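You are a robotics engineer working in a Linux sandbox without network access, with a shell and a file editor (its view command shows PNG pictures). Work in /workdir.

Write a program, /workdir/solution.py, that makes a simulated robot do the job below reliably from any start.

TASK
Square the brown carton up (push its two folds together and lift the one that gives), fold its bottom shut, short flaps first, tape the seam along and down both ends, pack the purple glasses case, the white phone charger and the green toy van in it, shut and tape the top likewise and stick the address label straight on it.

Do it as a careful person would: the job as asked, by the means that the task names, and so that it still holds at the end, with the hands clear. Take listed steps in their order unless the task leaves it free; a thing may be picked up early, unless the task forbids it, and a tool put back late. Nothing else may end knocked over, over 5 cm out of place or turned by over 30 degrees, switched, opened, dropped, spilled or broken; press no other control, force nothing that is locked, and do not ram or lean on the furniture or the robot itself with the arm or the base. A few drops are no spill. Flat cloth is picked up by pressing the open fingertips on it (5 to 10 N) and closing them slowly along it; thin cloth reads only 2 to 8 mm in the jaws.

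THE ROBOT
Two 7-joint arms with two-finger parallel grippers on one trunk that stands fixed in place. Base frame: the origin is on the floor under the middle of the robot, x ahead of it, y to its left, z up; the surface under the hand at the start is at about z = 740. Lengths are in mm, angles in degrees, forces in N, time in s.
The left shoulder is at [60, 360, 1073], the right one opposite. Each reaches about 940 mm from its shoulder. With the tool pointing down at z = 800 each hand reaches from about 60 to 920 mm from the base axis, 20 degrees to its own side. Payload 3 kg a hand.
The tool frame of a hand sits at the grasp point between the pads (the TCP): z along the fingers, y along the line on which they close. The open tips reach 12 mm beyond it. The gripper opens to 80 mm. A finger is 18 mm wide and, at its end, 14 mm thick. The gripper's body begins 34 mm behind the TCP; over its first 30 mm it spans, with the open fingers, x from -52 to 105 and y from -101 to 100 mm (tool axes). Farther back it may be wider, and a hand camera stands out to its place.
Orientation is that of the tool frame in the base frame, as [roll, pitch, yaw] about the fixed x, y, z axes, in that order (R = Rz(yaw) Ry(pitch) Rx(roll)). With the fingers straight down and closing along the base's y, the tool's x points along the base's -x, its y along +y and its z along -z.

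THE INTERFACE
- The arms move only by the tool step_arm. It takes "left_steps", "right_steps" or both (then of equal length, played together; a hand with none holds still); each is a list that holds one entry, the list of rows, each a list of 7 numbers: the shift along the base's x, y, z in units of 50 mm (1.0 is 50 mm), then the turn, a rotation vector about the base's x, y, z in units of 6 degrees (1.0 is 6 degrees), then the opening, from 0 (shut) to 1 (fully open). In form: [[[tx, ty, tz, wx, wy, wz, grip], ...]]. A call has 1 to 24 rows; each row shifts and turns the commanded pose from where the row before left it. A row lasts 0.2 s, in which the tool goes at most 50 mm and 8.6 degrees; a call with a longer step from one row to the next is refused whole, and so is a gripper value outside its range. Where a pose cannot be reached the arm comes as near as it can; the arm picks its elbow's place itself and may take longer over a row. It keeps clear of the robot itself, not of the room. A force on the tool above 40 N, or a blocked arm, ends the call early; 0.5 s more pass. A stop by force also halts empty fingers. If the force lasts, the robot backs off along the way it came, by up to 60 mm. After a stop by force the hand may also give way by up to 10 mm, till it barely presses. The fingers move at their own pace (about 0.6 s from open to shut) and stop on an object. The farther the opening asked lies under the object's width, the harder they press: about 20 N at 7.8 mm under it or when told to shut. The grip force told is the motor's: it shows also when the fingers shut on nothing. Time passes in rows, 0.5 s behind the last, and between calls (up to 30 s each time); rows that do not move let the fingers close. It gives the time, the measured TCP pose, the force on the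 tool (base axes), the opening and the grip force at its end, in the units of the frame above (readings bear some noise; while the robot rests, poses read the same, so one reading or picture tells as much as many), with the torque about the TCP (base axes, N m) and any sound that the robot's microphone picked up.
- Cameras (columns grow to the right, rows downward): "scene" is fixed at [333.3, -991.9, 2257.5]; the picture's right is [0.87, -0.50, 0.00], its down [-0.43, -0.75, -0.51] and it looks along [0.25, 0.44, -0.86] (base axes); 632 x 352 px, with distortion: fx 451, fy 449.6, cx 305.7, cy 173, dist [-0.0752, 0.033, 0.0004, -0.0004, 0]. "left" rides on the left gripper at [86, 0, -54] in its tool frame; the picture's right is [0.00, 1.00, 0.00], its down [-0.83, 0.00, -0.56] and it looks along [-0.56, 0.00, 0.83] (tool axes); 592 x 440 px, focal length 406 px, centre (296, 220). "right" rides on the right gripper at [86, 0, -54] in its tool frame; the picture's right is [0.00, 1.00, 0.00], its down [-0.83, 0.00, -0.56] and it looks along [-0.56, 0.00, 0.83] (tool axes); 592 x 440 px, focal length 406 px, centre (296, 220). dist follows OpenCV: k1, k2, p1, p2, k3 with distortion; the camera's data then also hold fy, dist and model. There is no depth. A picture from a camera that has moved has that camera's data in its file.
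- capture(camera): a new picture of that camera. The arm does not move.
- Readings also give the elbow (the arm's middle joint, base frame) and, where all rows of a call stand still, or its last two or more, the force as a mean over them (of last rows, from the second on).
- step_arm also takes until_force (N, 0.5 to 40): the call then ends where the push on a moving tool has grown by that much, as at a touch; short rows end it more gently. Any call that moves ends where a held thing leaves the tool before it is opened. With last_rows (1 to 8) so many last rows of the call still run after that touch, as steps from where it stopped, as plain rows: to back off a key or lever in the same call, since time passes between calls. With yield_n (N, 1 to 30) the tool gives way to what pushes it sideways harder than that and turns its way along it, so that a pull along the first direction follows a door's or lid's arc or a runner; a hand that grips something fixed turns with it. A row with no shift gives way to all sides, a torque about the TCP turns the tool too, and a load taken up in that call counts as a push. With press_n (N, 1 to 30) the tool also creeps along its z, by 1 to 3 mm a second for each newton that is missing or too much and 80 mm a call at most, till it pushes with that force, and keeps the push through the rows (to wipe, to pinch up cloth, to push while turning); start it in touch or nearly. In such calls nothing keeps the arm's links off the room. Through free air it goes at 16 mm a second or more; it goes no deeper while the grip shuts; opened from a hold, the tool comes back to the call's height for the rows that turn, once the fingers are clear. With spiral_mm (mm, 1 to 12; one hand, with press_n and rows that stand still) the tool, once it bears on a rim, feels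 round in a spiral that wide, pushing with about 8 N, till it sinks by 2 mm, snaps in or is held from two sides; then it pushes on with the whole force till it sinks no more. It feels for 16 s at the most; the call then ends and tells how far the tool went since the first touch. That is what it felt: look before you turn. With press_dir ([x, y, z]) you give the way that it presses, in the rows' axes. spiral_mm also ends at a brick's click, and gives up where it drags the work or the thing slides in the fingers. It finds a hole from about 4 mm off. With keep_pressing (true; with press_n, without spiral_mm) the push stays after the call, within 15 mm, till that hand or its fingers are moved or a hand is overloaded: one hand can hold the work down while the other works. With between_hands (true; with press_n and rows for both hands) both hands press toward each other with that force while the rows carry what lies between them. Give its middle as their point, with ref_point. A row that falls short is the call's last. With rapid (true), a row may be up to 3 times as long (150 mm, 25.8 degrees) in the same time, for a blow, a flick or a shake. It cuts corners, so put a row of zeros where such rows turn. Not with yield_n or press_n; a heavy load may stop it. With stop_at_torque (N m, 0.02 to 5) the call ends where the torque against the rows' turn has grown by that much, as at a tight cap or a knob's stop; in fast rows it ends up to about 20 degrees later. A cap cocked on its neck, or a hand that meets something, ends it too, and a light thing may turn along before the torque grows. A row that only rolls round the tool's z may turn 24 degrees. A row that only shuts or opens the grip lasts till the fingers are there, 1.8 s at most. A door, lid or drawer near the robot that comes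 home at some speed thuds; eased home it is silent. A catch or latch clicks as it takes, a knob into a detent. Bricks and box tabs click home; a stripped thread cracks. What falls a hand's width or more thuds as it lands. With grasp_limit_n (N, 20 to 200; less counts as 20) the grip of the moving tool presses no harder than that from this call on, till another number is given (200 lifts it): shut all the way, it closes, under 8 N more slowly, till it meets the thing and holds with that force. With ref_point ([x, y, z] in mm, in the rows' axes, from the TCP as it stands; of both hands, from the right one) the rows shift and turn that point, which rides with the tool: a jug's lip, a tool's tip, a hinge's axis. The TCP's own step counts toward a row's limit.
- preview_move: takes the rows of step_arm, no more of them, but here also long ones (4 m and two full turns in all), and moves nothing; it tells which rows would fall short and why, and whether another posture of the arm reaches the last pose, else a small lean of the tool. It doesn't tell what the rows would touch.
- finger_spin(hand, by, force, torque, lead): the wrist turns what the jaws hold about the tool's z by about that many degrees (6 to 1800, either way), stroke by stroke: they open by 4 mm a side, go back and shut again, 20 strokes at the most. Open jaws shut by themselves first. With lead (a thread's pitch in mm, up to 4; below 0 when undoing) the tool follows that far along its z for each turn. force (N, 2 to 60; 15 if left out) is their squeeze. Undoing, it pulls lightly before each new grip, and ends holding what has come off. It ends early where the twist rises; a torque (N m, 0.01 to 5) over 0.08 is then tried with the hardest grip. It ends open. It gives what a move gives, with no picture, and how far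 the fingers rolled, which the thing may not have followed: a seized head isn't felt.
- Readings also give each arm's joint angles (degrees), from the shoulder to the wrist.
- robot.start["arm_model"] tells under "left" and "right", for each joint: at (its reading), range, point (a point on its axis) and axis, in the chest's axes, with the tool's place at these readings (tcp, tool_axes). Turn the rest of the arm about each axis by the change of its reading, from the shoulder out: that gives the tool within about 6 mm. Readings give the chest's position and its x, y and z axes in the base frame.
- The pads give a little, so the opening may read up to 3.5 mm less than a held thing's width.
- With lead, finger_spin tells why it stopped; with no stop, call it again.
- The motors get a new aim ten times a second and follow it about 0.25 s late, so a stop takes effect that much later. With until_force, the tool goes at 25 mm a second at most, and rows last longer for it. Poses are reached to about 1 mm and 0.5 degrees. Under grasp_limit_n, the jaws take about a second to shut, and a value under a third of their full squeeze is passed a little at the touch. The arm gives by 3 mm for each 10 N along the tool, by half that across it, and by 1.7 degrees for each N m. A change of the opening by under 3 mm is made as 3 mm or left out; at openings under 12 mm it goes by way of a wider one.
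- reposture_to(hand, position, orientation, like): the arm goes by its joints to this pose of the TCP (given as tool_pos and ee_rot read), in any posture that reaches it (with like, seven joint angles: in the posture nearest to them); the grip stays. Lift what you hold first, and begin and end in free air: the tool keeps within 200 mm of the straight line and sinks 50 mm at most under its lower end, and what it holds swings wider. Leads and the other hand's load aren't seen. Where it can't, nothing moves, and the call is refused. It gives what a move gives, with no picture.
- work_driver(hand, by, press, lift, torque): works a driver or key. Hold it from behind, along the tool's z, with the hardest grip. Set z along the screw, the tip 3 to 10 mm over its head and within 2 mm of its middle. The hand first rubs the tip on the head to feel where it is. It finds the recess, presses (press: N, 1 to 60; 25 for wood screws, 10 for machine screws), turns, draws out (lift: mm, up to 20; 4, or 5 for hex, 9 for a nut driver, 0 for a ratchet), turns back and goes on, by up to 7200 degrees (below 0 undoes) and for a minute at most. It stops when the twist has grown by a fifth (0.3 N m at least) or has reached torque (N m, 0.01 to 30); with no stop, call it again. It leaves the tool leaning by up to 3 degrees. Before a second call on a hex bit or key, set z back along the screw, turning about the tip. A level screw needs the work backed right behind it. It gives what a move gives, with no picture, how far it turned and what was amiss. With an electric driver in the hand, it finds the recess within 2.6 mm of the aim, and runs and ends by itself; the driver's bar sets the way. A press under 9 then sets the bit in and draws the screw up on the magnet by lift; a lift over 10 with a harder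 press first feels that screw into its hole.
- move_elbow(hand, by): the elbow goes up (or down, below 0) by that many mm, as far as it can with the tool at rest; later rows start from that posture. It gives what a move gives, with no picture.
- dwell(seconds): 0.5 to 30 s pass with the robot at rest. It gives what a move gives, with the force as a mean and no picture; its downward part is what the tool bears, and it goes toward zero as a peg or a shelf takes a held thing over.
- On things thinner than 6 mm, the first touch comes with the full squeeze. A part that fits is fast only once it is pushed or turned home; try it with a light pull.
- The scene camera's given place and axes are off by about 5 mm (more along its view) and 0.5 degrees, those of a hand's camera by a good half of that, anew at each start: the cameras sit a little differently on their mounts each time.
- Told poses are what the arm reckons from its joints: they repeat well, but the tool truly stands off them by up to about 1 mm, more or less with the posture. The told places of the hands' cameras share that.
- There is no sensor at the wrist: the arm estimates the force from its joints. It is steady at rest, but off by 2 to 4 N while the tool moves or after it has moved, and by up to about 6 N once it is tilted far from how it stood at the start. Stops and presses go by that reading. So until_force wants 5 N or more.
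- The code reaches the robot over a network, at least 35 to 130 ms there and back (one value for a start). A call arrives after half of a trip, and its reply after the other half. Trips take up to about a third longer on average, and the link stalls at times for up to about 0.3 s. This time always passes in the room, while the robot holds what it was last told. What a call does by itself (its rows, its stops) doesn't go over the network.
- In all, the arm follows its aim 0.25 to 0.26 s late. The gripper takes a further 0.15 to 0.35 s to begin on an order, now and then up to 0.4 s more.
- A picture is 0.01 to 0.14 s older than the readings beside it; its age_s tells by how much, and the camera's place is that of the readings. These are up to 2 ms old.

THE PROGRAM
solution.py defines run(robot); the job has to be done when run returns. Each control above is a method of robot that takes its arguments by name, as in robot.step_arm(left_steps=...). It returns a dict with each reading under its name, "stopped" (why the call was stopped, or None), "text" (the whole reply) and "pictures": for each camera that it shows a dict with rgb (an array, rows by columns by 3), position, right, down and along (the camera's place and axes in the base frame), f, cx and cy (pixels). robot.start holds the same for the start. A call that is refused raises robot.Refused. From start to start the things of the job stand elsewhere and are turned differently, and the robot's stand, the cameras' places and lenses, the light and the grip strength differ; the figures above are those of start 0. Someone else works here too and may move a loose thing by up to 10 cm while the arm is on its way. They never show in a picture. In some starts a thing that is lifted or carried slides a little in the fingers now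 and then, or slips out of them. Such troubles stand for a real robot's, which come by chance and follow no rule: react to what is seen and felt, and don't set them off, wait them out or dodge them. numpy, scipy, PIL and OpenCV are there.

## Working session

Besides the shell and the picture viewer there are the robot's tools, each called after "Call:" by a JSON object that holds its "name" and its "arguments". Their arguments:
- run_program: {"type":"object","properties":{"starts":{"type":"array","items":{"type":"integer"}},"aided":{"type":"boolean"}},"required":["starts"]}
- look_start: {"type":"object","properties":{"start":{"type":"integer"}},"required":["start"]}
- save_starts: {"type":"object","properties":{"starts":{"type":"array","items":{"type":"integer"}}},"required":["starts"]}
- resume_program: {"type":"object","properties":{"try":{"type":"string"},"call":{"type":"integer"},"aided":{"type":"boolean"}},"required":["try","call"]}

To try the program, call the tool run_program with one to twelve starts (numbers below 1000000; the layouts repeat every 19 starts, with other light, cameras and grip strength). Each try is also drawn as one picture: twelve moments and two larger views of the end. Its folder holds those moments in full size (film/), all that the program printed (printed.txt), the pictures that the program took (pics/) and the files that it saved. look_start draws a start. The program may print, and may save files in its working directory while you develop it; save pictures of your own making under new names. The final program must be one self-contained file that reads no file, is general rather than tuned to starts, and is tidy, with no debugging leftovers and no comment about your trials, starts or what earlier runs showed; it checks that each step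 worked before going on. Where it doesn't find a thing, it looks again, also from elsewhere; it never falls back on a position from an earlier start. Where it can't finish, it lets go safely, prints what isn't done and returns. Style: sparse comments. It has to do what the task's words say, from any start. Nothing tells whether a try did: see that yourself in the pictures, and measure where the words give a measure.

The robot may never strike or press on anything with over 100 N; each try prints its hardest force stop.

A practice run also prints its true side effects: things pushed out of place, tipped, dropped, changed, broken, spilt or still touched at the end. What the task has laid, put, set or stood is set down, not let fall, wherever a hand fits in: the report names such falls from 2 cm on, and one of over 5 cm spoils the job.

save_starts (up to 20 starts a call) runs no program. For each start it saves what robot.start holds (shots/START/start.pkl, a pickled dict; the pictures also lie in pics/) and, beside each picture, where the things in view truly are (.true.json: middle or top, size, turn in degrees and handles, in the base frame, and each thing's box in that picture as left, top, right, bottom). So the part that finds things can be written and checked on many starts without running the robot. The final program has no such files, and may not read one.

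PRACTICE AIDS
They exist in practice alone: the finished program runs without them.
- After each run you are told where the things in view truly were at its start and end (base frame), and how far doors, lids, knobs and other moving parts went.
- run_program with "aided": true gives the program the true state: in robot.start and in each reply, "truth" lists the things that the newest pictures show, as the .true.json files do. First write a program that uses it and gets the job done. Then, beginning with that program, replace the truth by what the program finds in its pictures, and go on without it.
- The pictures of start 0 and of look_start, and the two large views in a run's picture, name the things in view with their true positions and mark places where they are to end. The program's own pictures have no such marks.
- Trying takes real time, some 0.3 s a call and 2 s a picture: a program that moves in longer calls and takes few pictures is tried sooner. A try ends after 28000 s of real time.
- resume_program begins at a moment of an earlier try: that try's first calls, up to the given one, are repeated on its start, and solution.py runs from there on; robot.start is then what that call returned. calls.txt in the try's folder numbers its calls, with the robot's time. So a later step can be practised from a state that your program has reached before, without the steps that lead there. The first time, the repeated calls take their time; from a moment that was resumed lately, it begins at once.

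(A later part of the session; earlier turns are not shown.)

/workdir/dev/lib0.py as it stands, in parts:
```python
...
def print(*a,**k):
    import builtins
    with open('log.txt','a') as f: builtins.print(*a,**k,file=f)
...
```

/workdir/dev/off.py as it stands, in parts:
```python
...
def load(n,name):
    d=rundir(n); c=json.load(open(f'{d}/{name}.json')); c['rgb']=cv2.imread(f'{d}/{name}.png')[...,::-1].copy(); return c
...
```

View /workdir/pics/m.png

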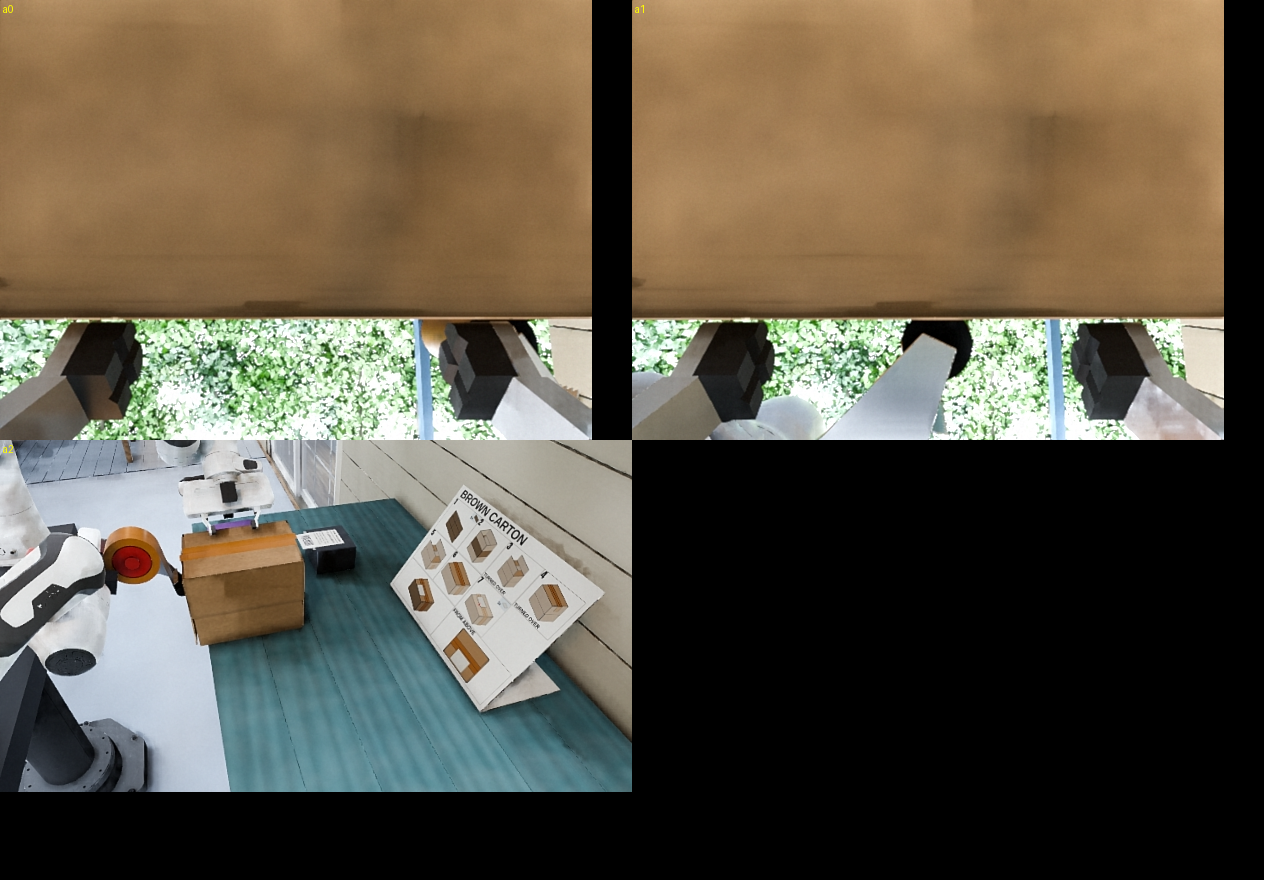

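```bash
cd /workdir; ls; ls dev; cat dev/lib0.py; cat dev/mk.sh
```

```text
__pycache__
dev
pics
runs
shots
solution.py
start0
e1.py
e2.py
gun.py
kin.py
lg
lib0.py
mk.sh
mont.py
off.py
st.py
vis0.py
import numpy as np, cv2, json
from scipy.spatial.transform import Rotation as Rot

A=lambda *v: np.array(v[0] if len(v)==1 else v,float)
def unit(v): v=np.asarray(v,float); return v/np.linalg.norm(v)
def rot(axis,deg): return Rot.from_rotvec(unit(axis)*np.radians(deg)).as_matrix()
def frame(z,x=None,y=None):
    z=unit(z)
    if x is not None:
        x=unit(np.asarray(x,float)-z*np.dot(x,z)); y=np.cross(z,x)
    else:
        y=unit(np.asarray(y,float)-z*np.dot(y,z)); x=np.cross(y,z)
    return np.column_stack([x,y,z])
X,Y,Z=np.eye(3)
DOWN=frame(-Z,x=-X)
np.set_printoptions(precision=1,suppress=True,linewidth=200)

class Halt(Exception): pass
class Bot:
    def __init__(s,robot):
        s.robot=robot; s.r=robot.start
        s.grip={h:s.r[h+'_finger_gap']/80 for h in('left','right')}
        for h in s.grip:
            if s.r[h+'_grasp_force']>5: s.grip[h]=0
        s.cmd={}; s.sync()
    def sync(s,*hs):
        for h in hs or('left','right'): s.cmd[h]=(s.pos(h),s.ori(h))
    def cp(s,h): return s.cmd[h][0].copy()
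    def cr(s,h): return s.cmd[h][1].copy()
    def pos(s,h): return A(s.r[h+'_tool_pos'])
    def ori(s,h): return Rot.from_euler('xyz',s.r[h+'_ee_rot'],degrees=True).as_matrix()
    def force(s,h): return A(s.r[h+'_ft_force'])
    def rows(s,h,way,step=40,turn=7):
        p,R=s.cmd[h]; g=s.grip[h]; out=[]
        for w in way:
            q=p if w[0] is None else A(w[0]); Q=R if len(w)<2 or w[1] is None else w[1]
            g2=g if len(w)<3 or w[2] is None else w[2]/80
            rv=np.degrees(Rot.from_matrix(Q@R.T).as_rotvec())
            n=max(1,int(np.ceil(max(np.linalg.norm(q-p)/step,np.linalg.norm(rv)/turn))))
            if len(w)>3: n=max(n,w[3])
            for i in range(n): out.append([*((q-p)/n/50),*(rv/n/6),float(np.clip(g2,0,1))])
            p,R,g=q,Q,g2
        s.cmd[h]=(p,R)
        return [[float(x) for x in r] for r in out]
    def go(s,left=None,right=None,step=40,turn=7,ok=False,**kw):
        if left is not None and right is not None and len(left)==len(right):
            rows={'left':[],'right':[]}
            for l,r in zip(left,right):
                keep=dict(s.cmd); n=max(len(s.rows('left',[l],step,turn)),len(s.rows('right',[r],step,turn))); s.cmd=keep
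                for h,w in(('left',l),('right',r)):
                    w=(list(w)+[None]*3)[:3]
                    if w[2] is None and rows[h]: w[2]=rows[h][-1][6]*80
                    rows[h]+=s.rows(h,[(*w,n)],step,turn)
        else: rows={h:s.rows(h,w,step,turn) for h,w in(('left',left),('right',right)) if w is not None}
        n=max(len(r) for r in rows.values())
        for h,r in rows.items(): r+= [[0]*6+[r[-1][6]]]*(n-len(r))
        for i in range(0,n,24):
            s.r=s.robot.step_arm(**{h+'_steps':[r[i:i+24]] for h,r in rows.items()},**kw)
            for h,r in rows.items(): s.grip[h]=r[i:i+24][-1][6]
            odd=[l for l in s.r['text'].split('\n') if l and not l.startswith(('left_','right_','right j','left j','chest','clock','stopped','stops so far'))]
            if odd: print('   note:',odd)
            why=s.r['stopped'] or ('reach' if any('out of reach' in l for l in odd) else None)
            if why:
                s.sync()
                if ok or ('until_force' in kw and 'as was asked' in why): return why
                print('   stopped:',why[:130]); ff(s,'HALT'); raise Halt(why)
    def mv(s,h,p=None,R=None,g=None,**kw): return s.go(**{h:[(p,R,g)]},**kw)
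    def st(s,tag=''):
        print(tag,'t=%.1f'%s.r['clock'],*[f"{h[0]}: {s.pos(h)} {A(s.r[h+'_ee_rot'])} F{s.force(h)} gap {s.r[h+'_finger_gap']} gf {s.r[h+'_grasp_force']}" for h in('left','right')],sep=' | ')
    def cap(s,c,name=None):
        c_=s.robot.capture(camera=c); s.r={**s.r,**c_}; p=c_['pictures'][c]
        if name:
            cv2.imwrite(name+'.png',p['rgb'][...,::-1])
            json.dump({k:(np.asarray(v).tolist()) for k,v in p.items() if k!='rgb'},open(name+'.json','w'))
        return p
    def truth(s):
        t=s.r.get('truth') or []
        if isinstance(t,dict): t=t['things']
        return {x['name']:x for x in t}
    def repost(s,h,p,R,like=None):
        kw={} if like is None else {'like':[float(x) for x in like]}
        s.r=s.robot.reposture_to(hand=h,position=[float(x) for x in p],orientation=[float(x) for x in Rot.from_matrix(R).as_euler('xyz',degrees=True)],**kw); s.cmd[h]=(A(p),R)
CAM_P=A(86,0,-54); CAM_R=np.column_stack([[0,1,0],[-.8274,0,-.5615],[-.5615,0,.8274]])
def look_pose(target,along,dist,right=Y):
    along=unit(along); r=unit(A(right)-along*np.dot(right,along)); d=np.cross(along,r)
    R=np.column_stack([r,d,along])@np.linalg.inv(CAM_R)
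    R=Rot.from_matrix(R).as_matrix()
    return A(target)-along*dist-R@CAM_P,R
def hinges(b):
    T=b.truth()
    return ' '.join(''.join(w[0] for w in n.split()[2:])+'=%g'%t['now'] for n,t in sorted(T.items()) if 'now' in t)+(' in%s yaw%g'%(T['brown carton inside']['top'],T['brown carton inside']['yaw']) if 'brown carton inside' in T else '')
def fs(b,tag=''): print(tag,'L',b.pos('left'),b.force('left'),'R',b.pos('right'),b.force('right'),hinges(b))
def tilt(d,t,cam):
    """fingers lean t degrees from straight down toward the level direction d; camera on d's side (cam=1) or opposite"""
    z=-Z*np.cos(np.radians(t))+unit(d)*np.sin(np.radians(t))
    return frame(z,x=cam*(unit(d)*np.cos(np.radians(t))+Z*np.sin(np.radians(t))))
def print(*a,**k):
    import builtins
    with open('log.txt','a') as f: builtins.print(*a,**k,file=f)
def wall(b):
    T=b.truth()
    for n in('left','right'):
        if f'brown carton {n} wall' in T: return T[f'brown carton {n} wall']['now']
    if 'brown carton back wall' in T: return 180-T['brown carton back wall']['now']

def ang(b,*names):
    T=b.truth(); return ' '.join(''.join(w[0] for w in n.split()[2:])+'=%.0f'%t['now'] for n,t in sorted(T.items()) if 'now' in t and 'flap' in n and abs(t['now'])>1.5)+' W=%s'%wall(b)
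def ff(b,tag=''):
    I=b.truth().get('brown carton inside',{})
    print(tag,'L',b.pos('left').round().astype(int),b.force('left').round(1),'R',b.pos('right').round().astype(int),b.force('right').round(1),ang(b),'in',I.get('top'),I.get('yaw'))
def sind(a): return np.sin(np.radians(a))
def cosd(a): return np.cos(np.radians(a))
def front(b):
    T=b.truth()
    if 'brown carton' in T: return A(T['brown carton']['centre']),T['brown carton']['yaw']
    for n in ('front bottom flap','front top flap'):
        if 'brown carton '+n in T:
            t=T['brown carton '+n]; a=A(t['axis'])*(-1 if 'bottom' in n else 1); return A(t['pivot']),np.degrees(np.arctan2(a[1],a[0]))
    return None,None
def ff(b,tag=''):
    c,y=front(b)
    print(tag,'t%.1f'%b.r['clock'],'L',b.pos('left').round().astype(int),b.force('left').round(1),'R',b.pos('right').round().astype(int),b.force('right').round(1),ang(b),'f',c,y)
#!/bin/bash
cd /workdir; cat dev/lib0.py dev/kin.py "$@" > solution.py; python3 -m py_compile solution.py
```

```bash
cd /workdir; cat dev/st.py; cat dev/e1.py; cat dev/gun.py; cat dev/e2.py
```

```text
HB=922.5; LX,LY=121.75,86.75
RS=frame(-Z,x=-Y)
def both(b,W,**k): return b.go(left=[w[0] for w in W],right=[w[1] for w in W],**k)
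def on_flap(hinge,out,g,cam,r=66,gap=None,lean=0):
    d=Z*cosd(g)+out*sind(g)
    return hinge+r*d,frame(-d*cosd(lean)-cam*sind(lean),x=cam),gap
def let_go(b,h,back=45,gap=30):
    b.go(**{h:[(None,None,gap,4),(b.cp(h)-back*b.cr(h)[:,2],None,gap)]},step=15)
def stand_up(b,F,th,C):
    u,w=-Y,X
    H=F+(170*cosd(th)+110)*u+(170*sind(th)+2)*Z-50*w
    def ori(a): return frame(w*cosd(a)-Z*sind(a),x=u)
    a=45; R=ori(a); m=-w*sind(a)-Z*cosd(a)
    p=H-72*w-14*Z-25*m
    b.go(right=[(p-50*w+80*Z,R,50),(p-45*w,)])
    b.go(right=[(p,)],step=10)
    b.go(right=[(H-72*R[:,2],R,0,5),(None,None,0,3)],step=10); ff(b,'pinch')
    end=A(700,H[1]+30,0); W=[]
    for r in (20,45,60,75,90):
        R=ori(max(r,a)); h=H*(1-r/90)+end*r/90; h[2]=742+185*sind(r)+66*cosd(r)+(8 if r<90 else 25)
        W.append((h-70*R[:,2],R))
    b.go(right=W,step=20,turn=5); ff(b,'up')
    q=C+85*A(sind(28),-cosd(28),0)+A(1.75,10,HB+3.5)
    b.go(right=[(q+94*Z,),(q+80*Z,)],step=20,turn=5)
    b.go(right=[(q+50*Z,)],step=5,until_force=6); ff(b,'down')
    b.go(right=[(None,None,30,4),(q+130*Z,None,30)],step=15); ff(b,'free')
def ends(C,th,g=(0,0),dz=0,r=66,gap=None):
    G=rot(Z,-max(0,th-90)/2); n=G@A(cosd(th),sind(th),0); t=G@A(-sind(th),cosd(th),0)
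    return [on_flap(C+s*(120*G@Y+1.75*n-28*t)+(HB+dz)*Z,s*n,k,s*t,r,gap) for s,k in zip((1,-1),g)]
def square(b,C):
    both(b,[ends(C,27,r=130,gap=44),ends(C,27)],step=30); both(b,[[(None,None,0,6)]*2]); ff(b,'pinch')
    both(b,[ends(C,t,(6,6),4) for t in (30,45,60,75,90,105,120,135)],step=12,turn=5); ff(b,'135')
    both(b,[ends(C,t,(6,6),4) for t in (120,105,90.5)]+[ends(C,90.5,(6,6))],step=12,turn=5); ff(b,'90')
    both(b,[ends(C,90.5,g) for g in ((25,20),(48,35),(70,45),(50,22),(30,0))],step=12,turn=6); ff(b,'splay')
def tuck(b,h,hinge,out,R,deep=171):
    def at(a,r,lean=0):
        d=Z*cosd(a)-out*sind(a); n=out*cosd(a)+Z*sind(a); G=rot(np.cross(out,Z),lean)
        return hinge+r*d+1.75*n+G@(12*Z-out*(20 if a<=90 else 14)),G@R,40*(a<=90)
    arc=[(20,54),(40,54),(60,54),(75,54),(90,54),(100,41),(115,41),(130,42),(145,42),(160,42,8),(171,44,15)]
    b.go(**{h:[(hinge+66*Z-8*out,R,16,3),(*at(8,54),4)]})
    b.go(**{h:[at(*x) for x in arc[:5]]},step=8); ff(b,'90')
    b.go(**{h:[(*at(93,41),5)]+[at(*x) for x in arc[5:] if x[0]<=deep]},step=6,turn=4); ff(b,'deep')
    b.go(**{h:[at(*x) for x in arc[:4:-1] if x[0]<=deep]+[(hinge-54*out+50*Z,),(hinge-20*out+130*Z,)]},step=15); ff(b,'rest')
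def shorts_y(b,C):
    O=C+HB*Z
    tuck(b,'right',O+A(-28,-LX,0),-Y,frame(-Z,x=X))
    near=O+A(-LY,-95,3.5)
    b.go(right=[on_flap(near,-X,0,-Y,130,40,25),on_flap(near,-X,0,-Y,68,40,25),(None,None,0,6)],step=30); ff(b,'near')
    b.go(left=[ends(C,90,(g,0))[0] for g in (15,0)],step=12)
    tuck(b,'left',O+A(28,LX,0),Y,DOWN)
def swing(b,C,C2):
    near=C+A(-LY,0,HB+3.5)
    b.go(left=[(C2+A(-20,260,1060),DOWN,40)])
    b.go(right=[(None,None,36,4),on_flap(near,-X,0,-Y),(None,None,0,6)],step=25); ff(b,'regrip')
    W=[]
    for a in (0,15,30,45,60,75,90):
        G=rot(Z,a); c=C+(C2-C)*a/90
        W.append(on_flap(c+G@A(-LY,0,HB+3.5+(2 if a<90 else 0)),-G@X,0,-G@Y))
    b.go(right=W,step=15,turn=5); ff(b,'swung')
def push(O,s,a,r):
    d=Z*cosd(a)-s*Y*sind(a); n=s*Y*cosd(a)+Z*sind(a); R=tilt(-s*Y,30,-1)
    k=A(-9,0,12) if a<60 else A(9,0,12)
    return O+3.5*Z+s*LY*Y+r*d+1.75*n-R@k,R,60
LARC=[(-25,76),(0,72),(20,66),(40,60),(59,56),(75,40),(90,40)]
def longs(b,C,H):
    O=A(C[0],C[1],H)
    p,R,_=push(O,1,-25,76); b.go(left=[(p+A(0,60,40),R,60),(p,)],step=30); ff(b,'off')
    b.go(left=[push(O,1,*x) for x in LARC[:3]],step=8); ff(b,'F20')
    b.go(left=[push(O,1,*x) for x in LARC[3:]],step=10); ff(b,'F')
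    b.go(left=[(b.cp('left')-4*Z,)]); ff(b,'press')
    let_go(b,'right',60)
    b.go(right=[(O+A(0,-160,125),push(O,-1,0,0)[1],60),push(O,-1,-25,76)],step=20); ff(b,'off')
    b.go(right=[push(O,-1,*x) for x in LARC],step=10); ff(b,'N'); b.cap('scene','a2')
    both(b,[(push(O,1,*x),push(O,-1,*x)) for x in [(75,40),(59,56),(40,66),(30,100)]],step=15); ff(b,'rest')
    b.go(right=[(O+A(0,-300,150),DOWN)],left=[(O+A(-80,60,130),DOWN,80)]); b.cap('scene','a3')
    b.go(left=[(O+A(-80,0,100),),(O+A(-80,0,19),)],step=10); ff(b,'hold')
    b.go(left=[(O+A(-80,0,14),)],step=3); ff(b,'hold'); b.cap('scene','a4'); b.cap('left','a5')
def run(robot):
    b=Bot(robot); ff(b)
    C1=A(660,-110,0); C=A(640,-110,0)
    try: stand_up(b,A(735,-65,743.5),20.4,C1); square(b,C1); shorts_y(b,C1); swing(b,C1,C); longs(b,C,HB)
    except Halt: pass
GP=A(-40,-18,0); RT=np.diag([-1.,1,-1]); ROLLER=A(141.5,-52,0)
def gun(c,a):
    Gn=np.column_stack([A(cosd(a),0,-sind(a)),A(sind(a),0,cosd(a)),-Y])
    return A(c)+Gn@(GP-ROLLER),Gn@RT
def take_gun(b,O,yaw):
    G=rot(Z,yaw)
    b.go(right=[(O+G@GP+130*Z,G@RT,50),(O+G@GP,)],step=30)
    b.go(right=[(None,None,0,6)]); b.go(right=[(b.cp('right')+130*Z,)],step=20)
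KNOWN=('brown carton','label feeder','red tape gun','address label','purple','white phone','green toy')
def gg(b,tag=''):
    ff(b,tag); print('    T',b.r['right_wrist_torque'],b.r['right_finger_gap'],[{k:v for k,v in t.items() if k!='box'} for n,t in b.truth().items() if not n.startswith(KNOWN) or ('tape' in n and 'gun' not in n)])
def side_hold(b,O,T):
    R=tilt(-Y,45,-1); k=A(9,0,12); c=A(O[0],O[1]+62,T)
    b.go(left=[(b.cp('left')+A(0,0,30),),(b.cp('left')+A(0,130,70),),(c+A(0,30,60)-R@k,R,80),(c+6*Z-R@k,)],step=25)
    b.go(left=[(c-6*Z-R@k,)],step=4)
def run(robot):
    b=Bot(robot); C=A(640,-110,0); T=927.75; XF=C[0]+123.5+2; XN=C[0]-123.5+2
    def g(x,z,a): return gun((x,-110,z),a)
    try:
        take_gun(b,A(749,-596,769),10)
        b.go(right=[((720,-450,1000),gun((0,0,0),60)[1]),gun((XF+40,-250,T-20),95),g(XF+30,T-55,95)]); gg(b,'near')
        b.go(right=[g(XF+9,T-55,97),(None,None,None,2)],step=5); gg(b,'on')
        b.go(right=[g(XF+9,T-2,97),g(XF+8,T+8,95),g(XF+4,T+14,92)],step=5); gg(b,'edge')
        b.go(right=[g(XF-8,T+15,88),g(XF-20,T+12,85)],step=4,turn=3); gg(b,'over')
        b.go(right=[g(XF-55,T+11,82)],step=6); gg(b,'top')
        side_hold(b,C,T); gg(b,'side'); b.cap('left','a0')
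        b.go(right=[g(XF-100,T+10,45),g(C[0],T+8,32)],step=8,turn=4); gg(b,'mid'); b.cap('left','a1')
        b.go(right=[g(XN+5,T+8,32)],step=10); gg(b,'end')
        b.go(right=[g(XN-9*sind(t),T+9*cosd(t),32-t/6) for t in (0,22,45,68,90)],step=4,turn=3); gg(b,'round')
        b.go(right=[g(XN-10,T-70,17)],step=6); gg(b,'down'); b.cap('scene','a2')
        for a in (35,50,58,66,74):
            d=max(12,27.5*cosd(117-a))-2
            b.go(right=[g(XN-d,T-70,a)],step=6,turn=3); gg(b,a)
        b.cap('scene','a3')
        b.go(right=[g(XN-50,T-70,74)],step=5); gg(b,'away')
        b.go(right=[g(XN-90,T-70,74)],step=5); gg(b,'away'); b.cap('scene','a4')
        b.go(left=[(b.cp('left')+A(0,40,60),),look_pose((XN,-110,T-20),(.55,-1,-.8),250,right=-X)]); b.cap('left','a5'); gg(b,'look')
    except Halt: pass
```

```bash
cd /workdir; ls runs | tail -5; ls runs/033_start9 runs/033_start9/*/ | head -60; cat runs/033_start9/log.txt | cut -c1-250
```

```text
029_start9
030_start9
031_start9
032_start9
033_start9
runs/033_start9:
a0.json
a0.png
a1.json
a1.png
a2.json
a2.png
calls.txt
film
film.png
log.txt
pics
printed.txt
solution.py

runs/033_start9/film/:
00_152s.png
01_161s.png
02_161s.png
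03_174s.png
04_185s.png
05_185s.png
06_195s.png
07_195s.png
08_205s.png
09_205s.png
10_205s.png
11_216s.png

runs/033_start9/pics/:
094_left.json
094_left.png
098_left.json
098_left.png
103_scene.json
103_scene.png
near t168.1 L [ 561 -111  942] [ 0.  -1.4  8.3] R [ 846 -110 1050] [ 3.3 -2.  -3.5] bbf=88 fbf=87 ftf=2 lbf=90 rbf=90 W=87.7 f [ 639. -196.  876.] 0.0
    T [-0.4, 0.44, 0.21] 22.1 []
on t169.7 L [ 561 -111  942] [-0.6 -1.   8.2] R [ 832 -110 1048] [ 8.1 -0.1 -4. ] bbf=88 fbf=87 ftf=2 lbf=90 rbf=90 W=87.7 f [ 639. -196.  877.] 0.0
    T [-0.48, -0.09, 0.27] 22.1 []
edge t173.9 L [ 561 -111  942] [-0.1 -0.5  8.2] R [ 811 -109 1121] [ 4.4  1.  -5.3] bbf=88 fbf=87 ftf=2 lbf=90 rbf=90 W=87.7 f [ 639. -196.  876.] 0.0
    T [0.01, 0.3, 0.25] 22.1 []
   note: ['heard: rip']
over t177.2 L [ 561 -110  940] [ 0.2 -0.9  5.5] R [ 764 -109 1124] [4.4 0.  1.5] bbf=90 fbf=90 lbf=90 rbf=90 W=87.7 f [ 639. -196.  876.] 0.0
    T [-0.01, 0.49, 0.22] 22.1 []
   note: ['heard: rip']
top t179.4 L [ 561 -110  940] [ 0.6 -0.5  5. ] R [ 720 -109 1125] [ 3.5 -0.3  4.2] bbf=90 fbf=90 lbf=90 rbf=90 W=87.7 f [ 639. -195.  876.] 0.0
    T [-0.14, 0.36, 0.0] 22.1 []
side t187.1 L [640 -45 943] [-4.9  0.5 22.3] R [ 720 -109 1125] [ 4.  -2.   4.8] bbf=90 fbf=90 ftf=2 lbf=90 rbf=90 W=87.7 f [ 639. -197.  876.] 0.0
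    T [-0.4, 0.64, 0.15] 22.1 []
   note: ['heard: rip, rip']
   note: ['heard: rip']
mid t194.6 L [640 -45 943] [-4.8 -1.  22.4] R [ 505 -109 1060] [ 4.8 -1.   2.3] bbf=90 fbf=90 ftf=3 lbf=90 rbf=90 W=87.7 f [ 639. -198.  876.] 0.0
    T [-0.18, -0.05, 0.21] 22.2 []
   note: ['heard: rip, rip']
end t197.8 L [640 -45 943] [-4.9 -0.5 22.6] R [ 389 -109 1060] [5.2 0.8 1.2] bbf=90 fbf=90 ftf=3 lbf=90 rbf=90 W=87.7 f [ 639. -198.  876.] 0.0
    T [-0.16, -0.32, 0.13] 22.2 []
   note: ['heard: rip']
round t202.0 L [640 -45 943] [-5.2 -0.1 22.9] R [ 346 -109 1012] [ 1.5 -1.2 -6.2] bbf=90 fbf=90 ftf=3 lbf=90 rbf=90 W=87.7 f [ 639. -198.  876.] 0.0
    T [-0.03, 0.82, 0.19] 22.1 []
down t205.2 L [640 -45 943] [-4.6 -0.6 22.5] R [ 346 -109  942] [ 1.4  0.7 -5.6] bbf=90 fbf=90 ftf=3 lbf=90 rbf=90 W=87.7 f [ 639. -198.  876.] 0.0
    T [-0.24, 0.72, 0.1] 22.1 []
35 t208.7 L [640 -45 943] [-5.3 -0.7 22.9] R [ 380 -109  988] [ 0.1  0.7 -4.8] bbf=90 fbf=90 ftf=3 lbf=90 rbf=90 W=87.7 f [ 639. -198.  876.] 0.0
    T [-0.06, 1.05, -0.04] 22.1 []
50 t211.1 L [642 -45 943] [-0.8 -2.2 21. ] R [ 416 -108 1018] [-5.9 -1.9 -1.4] bbf=90 fbf=90 ftf=2 lbf=90 rbf=90 W=87.7 f [ 643. -197.  876.] 0.0
    T [-0.35, 1.15, 0.04] 22.1 []
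58 t212.5 L [644 -43 943] [ 5.1 -2.3 20.7] R [ 435 -107 1031] [-15.1   0.6   9.3] bbf=90 fbf=90 lbf=90 rbf=90 W=87.8 f [ 646. -195.  876.] 1.0
    T [-0.32, 1.06, -0.06] 22.2 []
66 t214.0 L [644 -43 943] [ 6.  -1.6 20.2] R [ 454 -106 1043] [-20.3  -1.7  23.2] bbf=90 fbf=90 lbf=90 rbf=90 W=88.4 f [ 649. -195.  876.] 1.0
    T [-0.36, 1.24, 0.13] 22.7 []
   stopped: stopped in row 4 (right hand): the force on the tool passed its limit at 45 N (the readings are from after the stop); the commande
HALT t215.6 L [645 -43 943] [-0.3 -2.3  1.4] R [ 474 -103 1052] [ 1.4  0.9 -0.9] bbf=90 fbf=91 lbf=98 rbf=94 W=88.9 f [ 652. -196.  876.] 1.0
```

```bash
cd /workdir; tail -30 runs/033_start9/calls.txt; cat runs/033_start9/printed.txt | tail -20; python3 - <<'E'
import json
d=json.load(open('shots/9/pics/000_scene.true.json')) if True else None
print(json.dumps(d)[:5000])
E
```

```text
48 144.7 s step_arm
49 148.1 s step_arm
50 148.2 s capture
51 152.1 s step_arm
52 153.2 s step_arm
53 156.8 s step_arm
54 159.3 s step_arm
55 161.3 s step_arm
56 166.9 s step_arm
57 168.1 s step_arm
58 169.7 s step_arm
59 173.9 s step_arm
60 177.2 s step_arm
61 179.4 s step_arm
62 184.9 s step_arm
63 185.9 s step_arm
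64 187.1 s step_arm
65 187.2 s capture
66 192.7 s step_arm
67 194.6 s step_arm
68 194.8 s capture
69 197.8 s step_arm
70 202.0 s step_arm
71 205.2 s step_arm
72 205.3 s capture
73 208.7 s step_arm
74 211.1 s step_arm
75 212.5 s step_arm
76 214.0 s step_arm
77 215.6 s step_arm
{"time_s": 0.0, "things": [{"name": "brown carton", "centre": [735.0, -185.0, 742.0], "size": [240.0, 101.0, 4.0], "yaw": -90.0, "tilt": 0, "foot_top_z": [740.0, 743.0]}, {"name": "purple glasses case", "centre": [675.0, 5.0, 758.0], "size": [150.0, 54.0, 36.0], "yaw": 2.0, "tilt": 0, "foot_top_z": [740.0, 776.0], "box": [241, 124, 281, 150]}, {"name": "brown carton inside", "top": [690.0, -185.0, 828.0], "size": [228.0, 158.0], "yaw": -90.0}, {"name": "white phone charger", "centre": [598.0, 195.0, 754.0], "size": [46.0, 68.0, 28.0], "yaw": 123.0, "tilt": 0, "foot_top_z": [740.0, 768.0]}, {"name": "green toy van", "centre": [699.0, 145.0, 759.0], "size": [84.0, 39.0, 38.0], "yaw": -99.0, "tilt": 0, "foot_top_z": [740.0, 778.0], "box": [245, 96, 259, 121]}, {"name": "address label", "centre": [875.0, 55.0, 815.0], "size": [76.0, 114.0, 0.0], "yaw": -90.0, "tilt": 0, "foot_top_z": [814.0, 816.0], "box": [296, 90, 345, 109]}, {"name": "brown carton back bottom flap", "centre": [641.0, -355.0, 752.0], "handles": [[606.0, -394.0, 752.0]], "moves": "turns", "axis": [0.0, -1.0, 0.0], "pivot": [684.0, -355.0, 752.0], "now": 0.0, "shut_open": [90.0, 0.0], "box": [237, 201, 303, 302]}, {"name": "brown carton right bottom flap", "centre": [645.0, -390.0, 745.0], "handles": [[610.0, -363.0, 744.0]], "moves": "turns", "axis": [0.0, 1.0, -0.03], "pivot": [688.0, -390.0, 745.0], "now": -0.0, "shut_open": [90.0, 0.0], "box": [258, 291, 303, 302]}, {"name": "brown carton back wall", "centre": [735.0, -355.0, 752.0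], "moves": "turns", "axis": [-1.0, 0.0, 0.0], "pivot": [735.0, -475.0, 750.0], "now": 178.0, "shut_open": [90.0, 0.0], "box": [275, 192, 358, 292]}, {"name": "brown carton right wall", "centre": [735.0, -391.0, 745.0], "moves": "turns", "axis": [-1.0, 0.0, 0.0], "pivot": [735.0, -305.0, 743.0], "now": 2.0, "shut_open": [90.0, 0.0], "box": [305, 280, 355, 293]}, {"name": "brown carton front bottom flap", "centre": [641.0, -185.0, 742.0], "handles": [[606.0, -146.0, 742.0]], "moves": "turns", "axis": [0.0, 1.0, 0.0], "pivot": [684.0, -185.0, 742.0], "now": 0.0, "shut_open": [90.0, 0.0], "box": [228, 171, 275, 234]}, {"name": "brown carton left bottom flap", "centre": [645.0, -150.0, 749.0], "handles": [[610.0, -177.0, 750.0]], "moves": "turns", "axis": [0.0, -1.0, 0.03], "pivot": [688.0, -150.0, 749.0], "now": 0.0, "shut_open": [90.0, 0.0], "box": [230, 157, 276, 208]}, {"name": "brown carton back top flap", "centre": [829.0, -355.0, 752.0], "handles": [[863.0, -355.0, 752.0]], "moves": "turns", "axis": [0.0, 1.0, 0.0], "pivot": [786.0, -355.0, 752.0], "now": 0.0, "shut_open": [90.0, 0.0], "box": [319, 187, 399, 278]}, {"name": "brown carton right top flap", "centre": [825.0, -390.0, 745.0], "handles": [[860.0, -390.0, 745.0]], "moves": "turns", "axis": [0.0, -1.0, 0.03], "pivot": [782.0, -390.0, 745.0], "now": -0.0, "shut_open": [90.0, 0.0], "box": [357, 269, 396, 279]}, {"name": "red tape gun", "centre": [749.0, -596.0, 769.0], "size": [307.0, 125.0, 58.0], "yaw": 10.0, "tilt": 0, "foot_top_z": [740.0, 798.0], "handles": [[660.0, -630.0, 769.0]], "box": [321, 288, 464, 360]}, {"name": "brown carton left wall", "centre": [735.0, -150.0, 749.0], "moves": "turns", "axis": [-1.0, 0.0, 0.0], "pivot": [735.0, -235.0, 750.0], "now": 2.0, "shut_open": [90.0, 0.0], "box": [262,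 151, 317, 201]}]}
```

View /workdir/runs/033_start9/film.png

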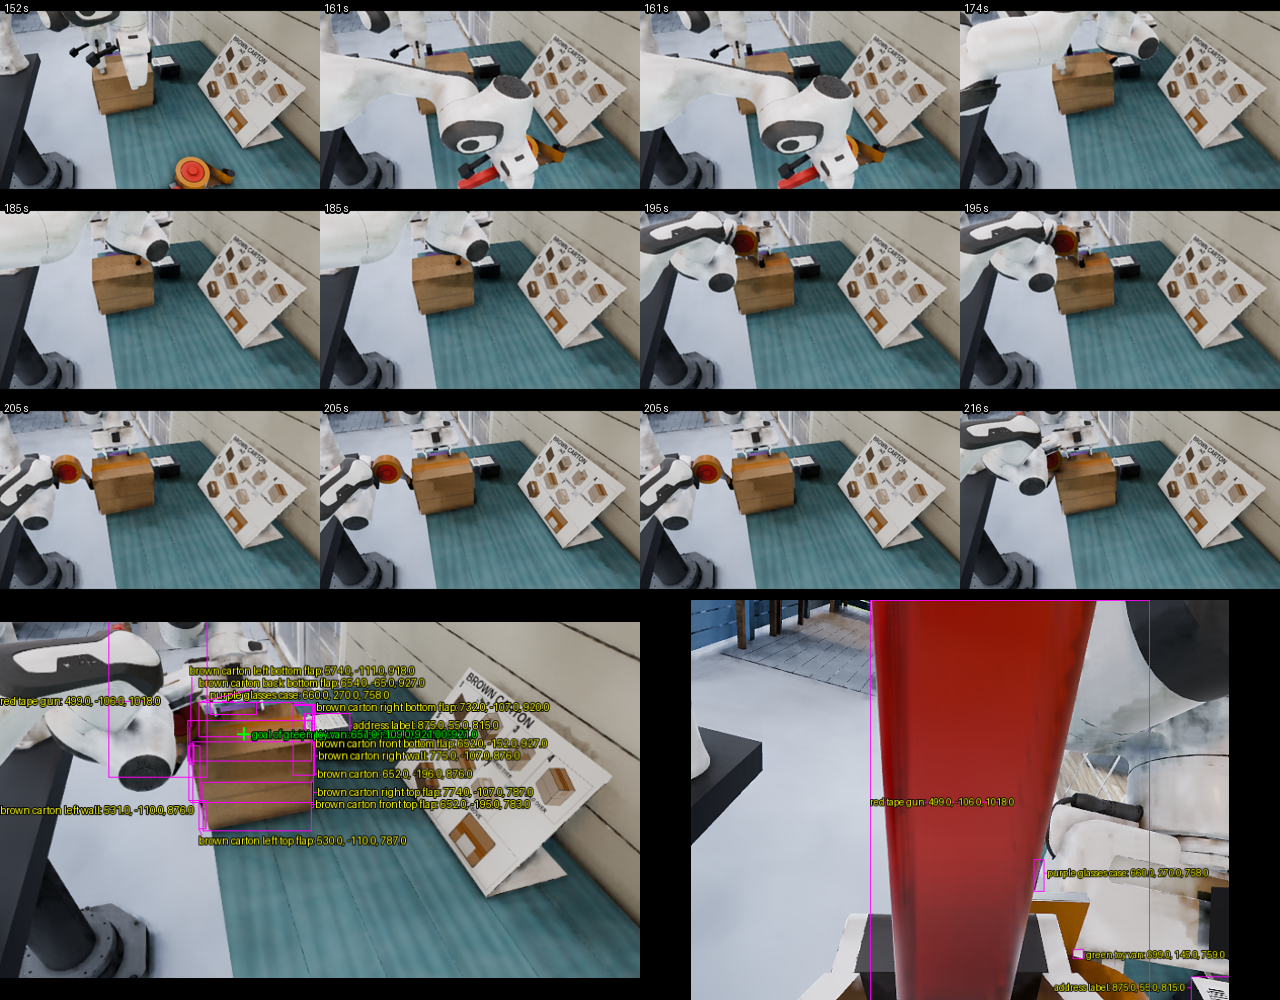

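View /workdir/start0/pics/000_right.png

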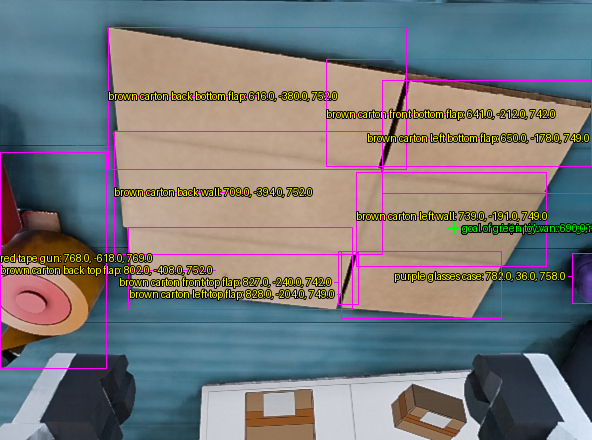

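```bash
cd /workdir; for r in runs/*; do echo $r $(ls $r | grep png | tr '\n' ' '); done; ls pics | head -50
```

```text
runs/002_start9 film.png v0.png
runs/003_start9 film.png v0.png v1.png v10.png v11.png v2.png v3.png v4.png v5.png v6.png v7.png v8.png v9.png w0.png w1.png w2.png w3.png
runs/004_start9 film.png v0.png v1.png v2.png v3.png v4.png v5.png v6.png v7.png v8.png
runs/005_start9 film.png r.png v0.png v1.png v2.png v3.png
runs/006_start2 a0.png a1.png a2.png film.png
runs/007_start2 a1.png a2.png film.png
runs/008_start2 a18.png a45.png a65.png film.png
runs/009_start2 a.png al.png ar.png film.png
runs/010_start2 a30.png a50.png a68.png film.png
runs/011_start2 a0.png a1.png film.png
runs/012_start2 a0.png a1.png film.png
runs/013_start2 a0.png a1.png a2.png a3.png a4.png film.png
runs/014_start2 a0.png a1.png a2.png b0.png b1.png b2.png film.png
runs/015_start9 a0.png film.png
runs/016_start9 a1.png a2.png b1.png b2.png film.png
runs/017_start9 a120.png a150.png a200.png a90.png film.png
runs/018_start9 film.png
runs/019_start9 a120.png a150.png a200.png a90.png film.png
runs/020_start9 a0.png film.png
runs/021_start9 a0.png film.png
runs/022_start9 a0.png a1.png b0.png b1.png b2.png b3.png b4.png c0.png film.png
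runs/023_start9 a0.png a1.png a2.png a60.png a75.png a90.png a99.png film.png
runs/024_start9 a0.png a1.png a2.png a3.png a4.png film.png
runs/025_start9 film.png
runs/026_start9 film.png
runs/027_start9 film.png
runs/028_start9 film.png
runs/029_start9 a0.png a1.png a2.png a3.png film.png
runs/030_start9 film.png
runs/031_start9 a2.png a3.png a4.png a5.png film.png
runs/032_start9 a0.png a1.png a2.png film.png
runs/033_start9 a0.png a1.png a2.png film.png
m.png
m0.png
m1.png
```

```bash
cd /workdir; cat dev/mont.py; python3 dev/mont.py 3 0.8 022 'b*.png' 'c0.png'; cp pics/m.png pics/m0.png; python3 dev/mont.py 3 0.8 023 'a*.png'; cp pics/m.png pics/m1.png
```

```text
import sys,glob,os
from PIL import Image,ImageDraw
os.path.exists("/workdir/pics/m.png") and os.remove("/workdir/pics/m.png")
# usage: mont.py cols scale run name...
cols=int(sys.argv[1]); sc=float(sys.argv[2])
run=sys.argv[3]
d=sorted(glob.glob('/workdir/runs/*'))[-1] if run=='last' else glob.glob(f'/workdir/runs/{int(run):03d}_*')[0]
fs=[]
for n in sys.argv[4:]: fs+=sorted(glob.glob(f'{d}/{n}.png'))
ims=[Image.open(f).convert('RGB') for f in fs]
w=int(max(i.width for i in ims)*sc); h=int(max(i.height for i in ims)*sc)
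M=Image.new('RGB',(w*cols,h*((len(ims)+cols-1)//cols)))
for j,(f,im) in enumerate(zip(fs,ims)):
    im=im.resize((int(im.width*sc),int(im.height*sc)),Image.LANCZOS); ImageDraw.Draw(im).text((3,3),os.path.basename(f)[:-4],fill=(255,255,0))
    M.paste(im,(w*(j%cols),h*(j//cols)))
M.save('/workdir/pics/m.png'); print(d,len(ims),M.size)Traceback (most recent call last):
  File "/workdir/dev/mont.py", line 11, in <module>
    w=int(max(i.width for i in ims)*sc); h=int(max(i.height for i in ims)*sc)
          ~~~^^^^^^^^^^^^^^^^^^^^^^
ValueError: max() iterable argument is empty
cp: cannot stat 'pics/m.png': No such file or directory
Traceback (most recent call last):
  File "/workdir/dev/mont.py", line 11, in <module>
    w=int(max(i.width for i in ims)*sc); h=int(max(i.height for i in ims)*sc)
          ~~~^^^^^^^^^^^^^^^^^^^^^^
ValueError: max() iterable argument is empty
cp: cannot stat 'pics/m.png': No such file or directory
```

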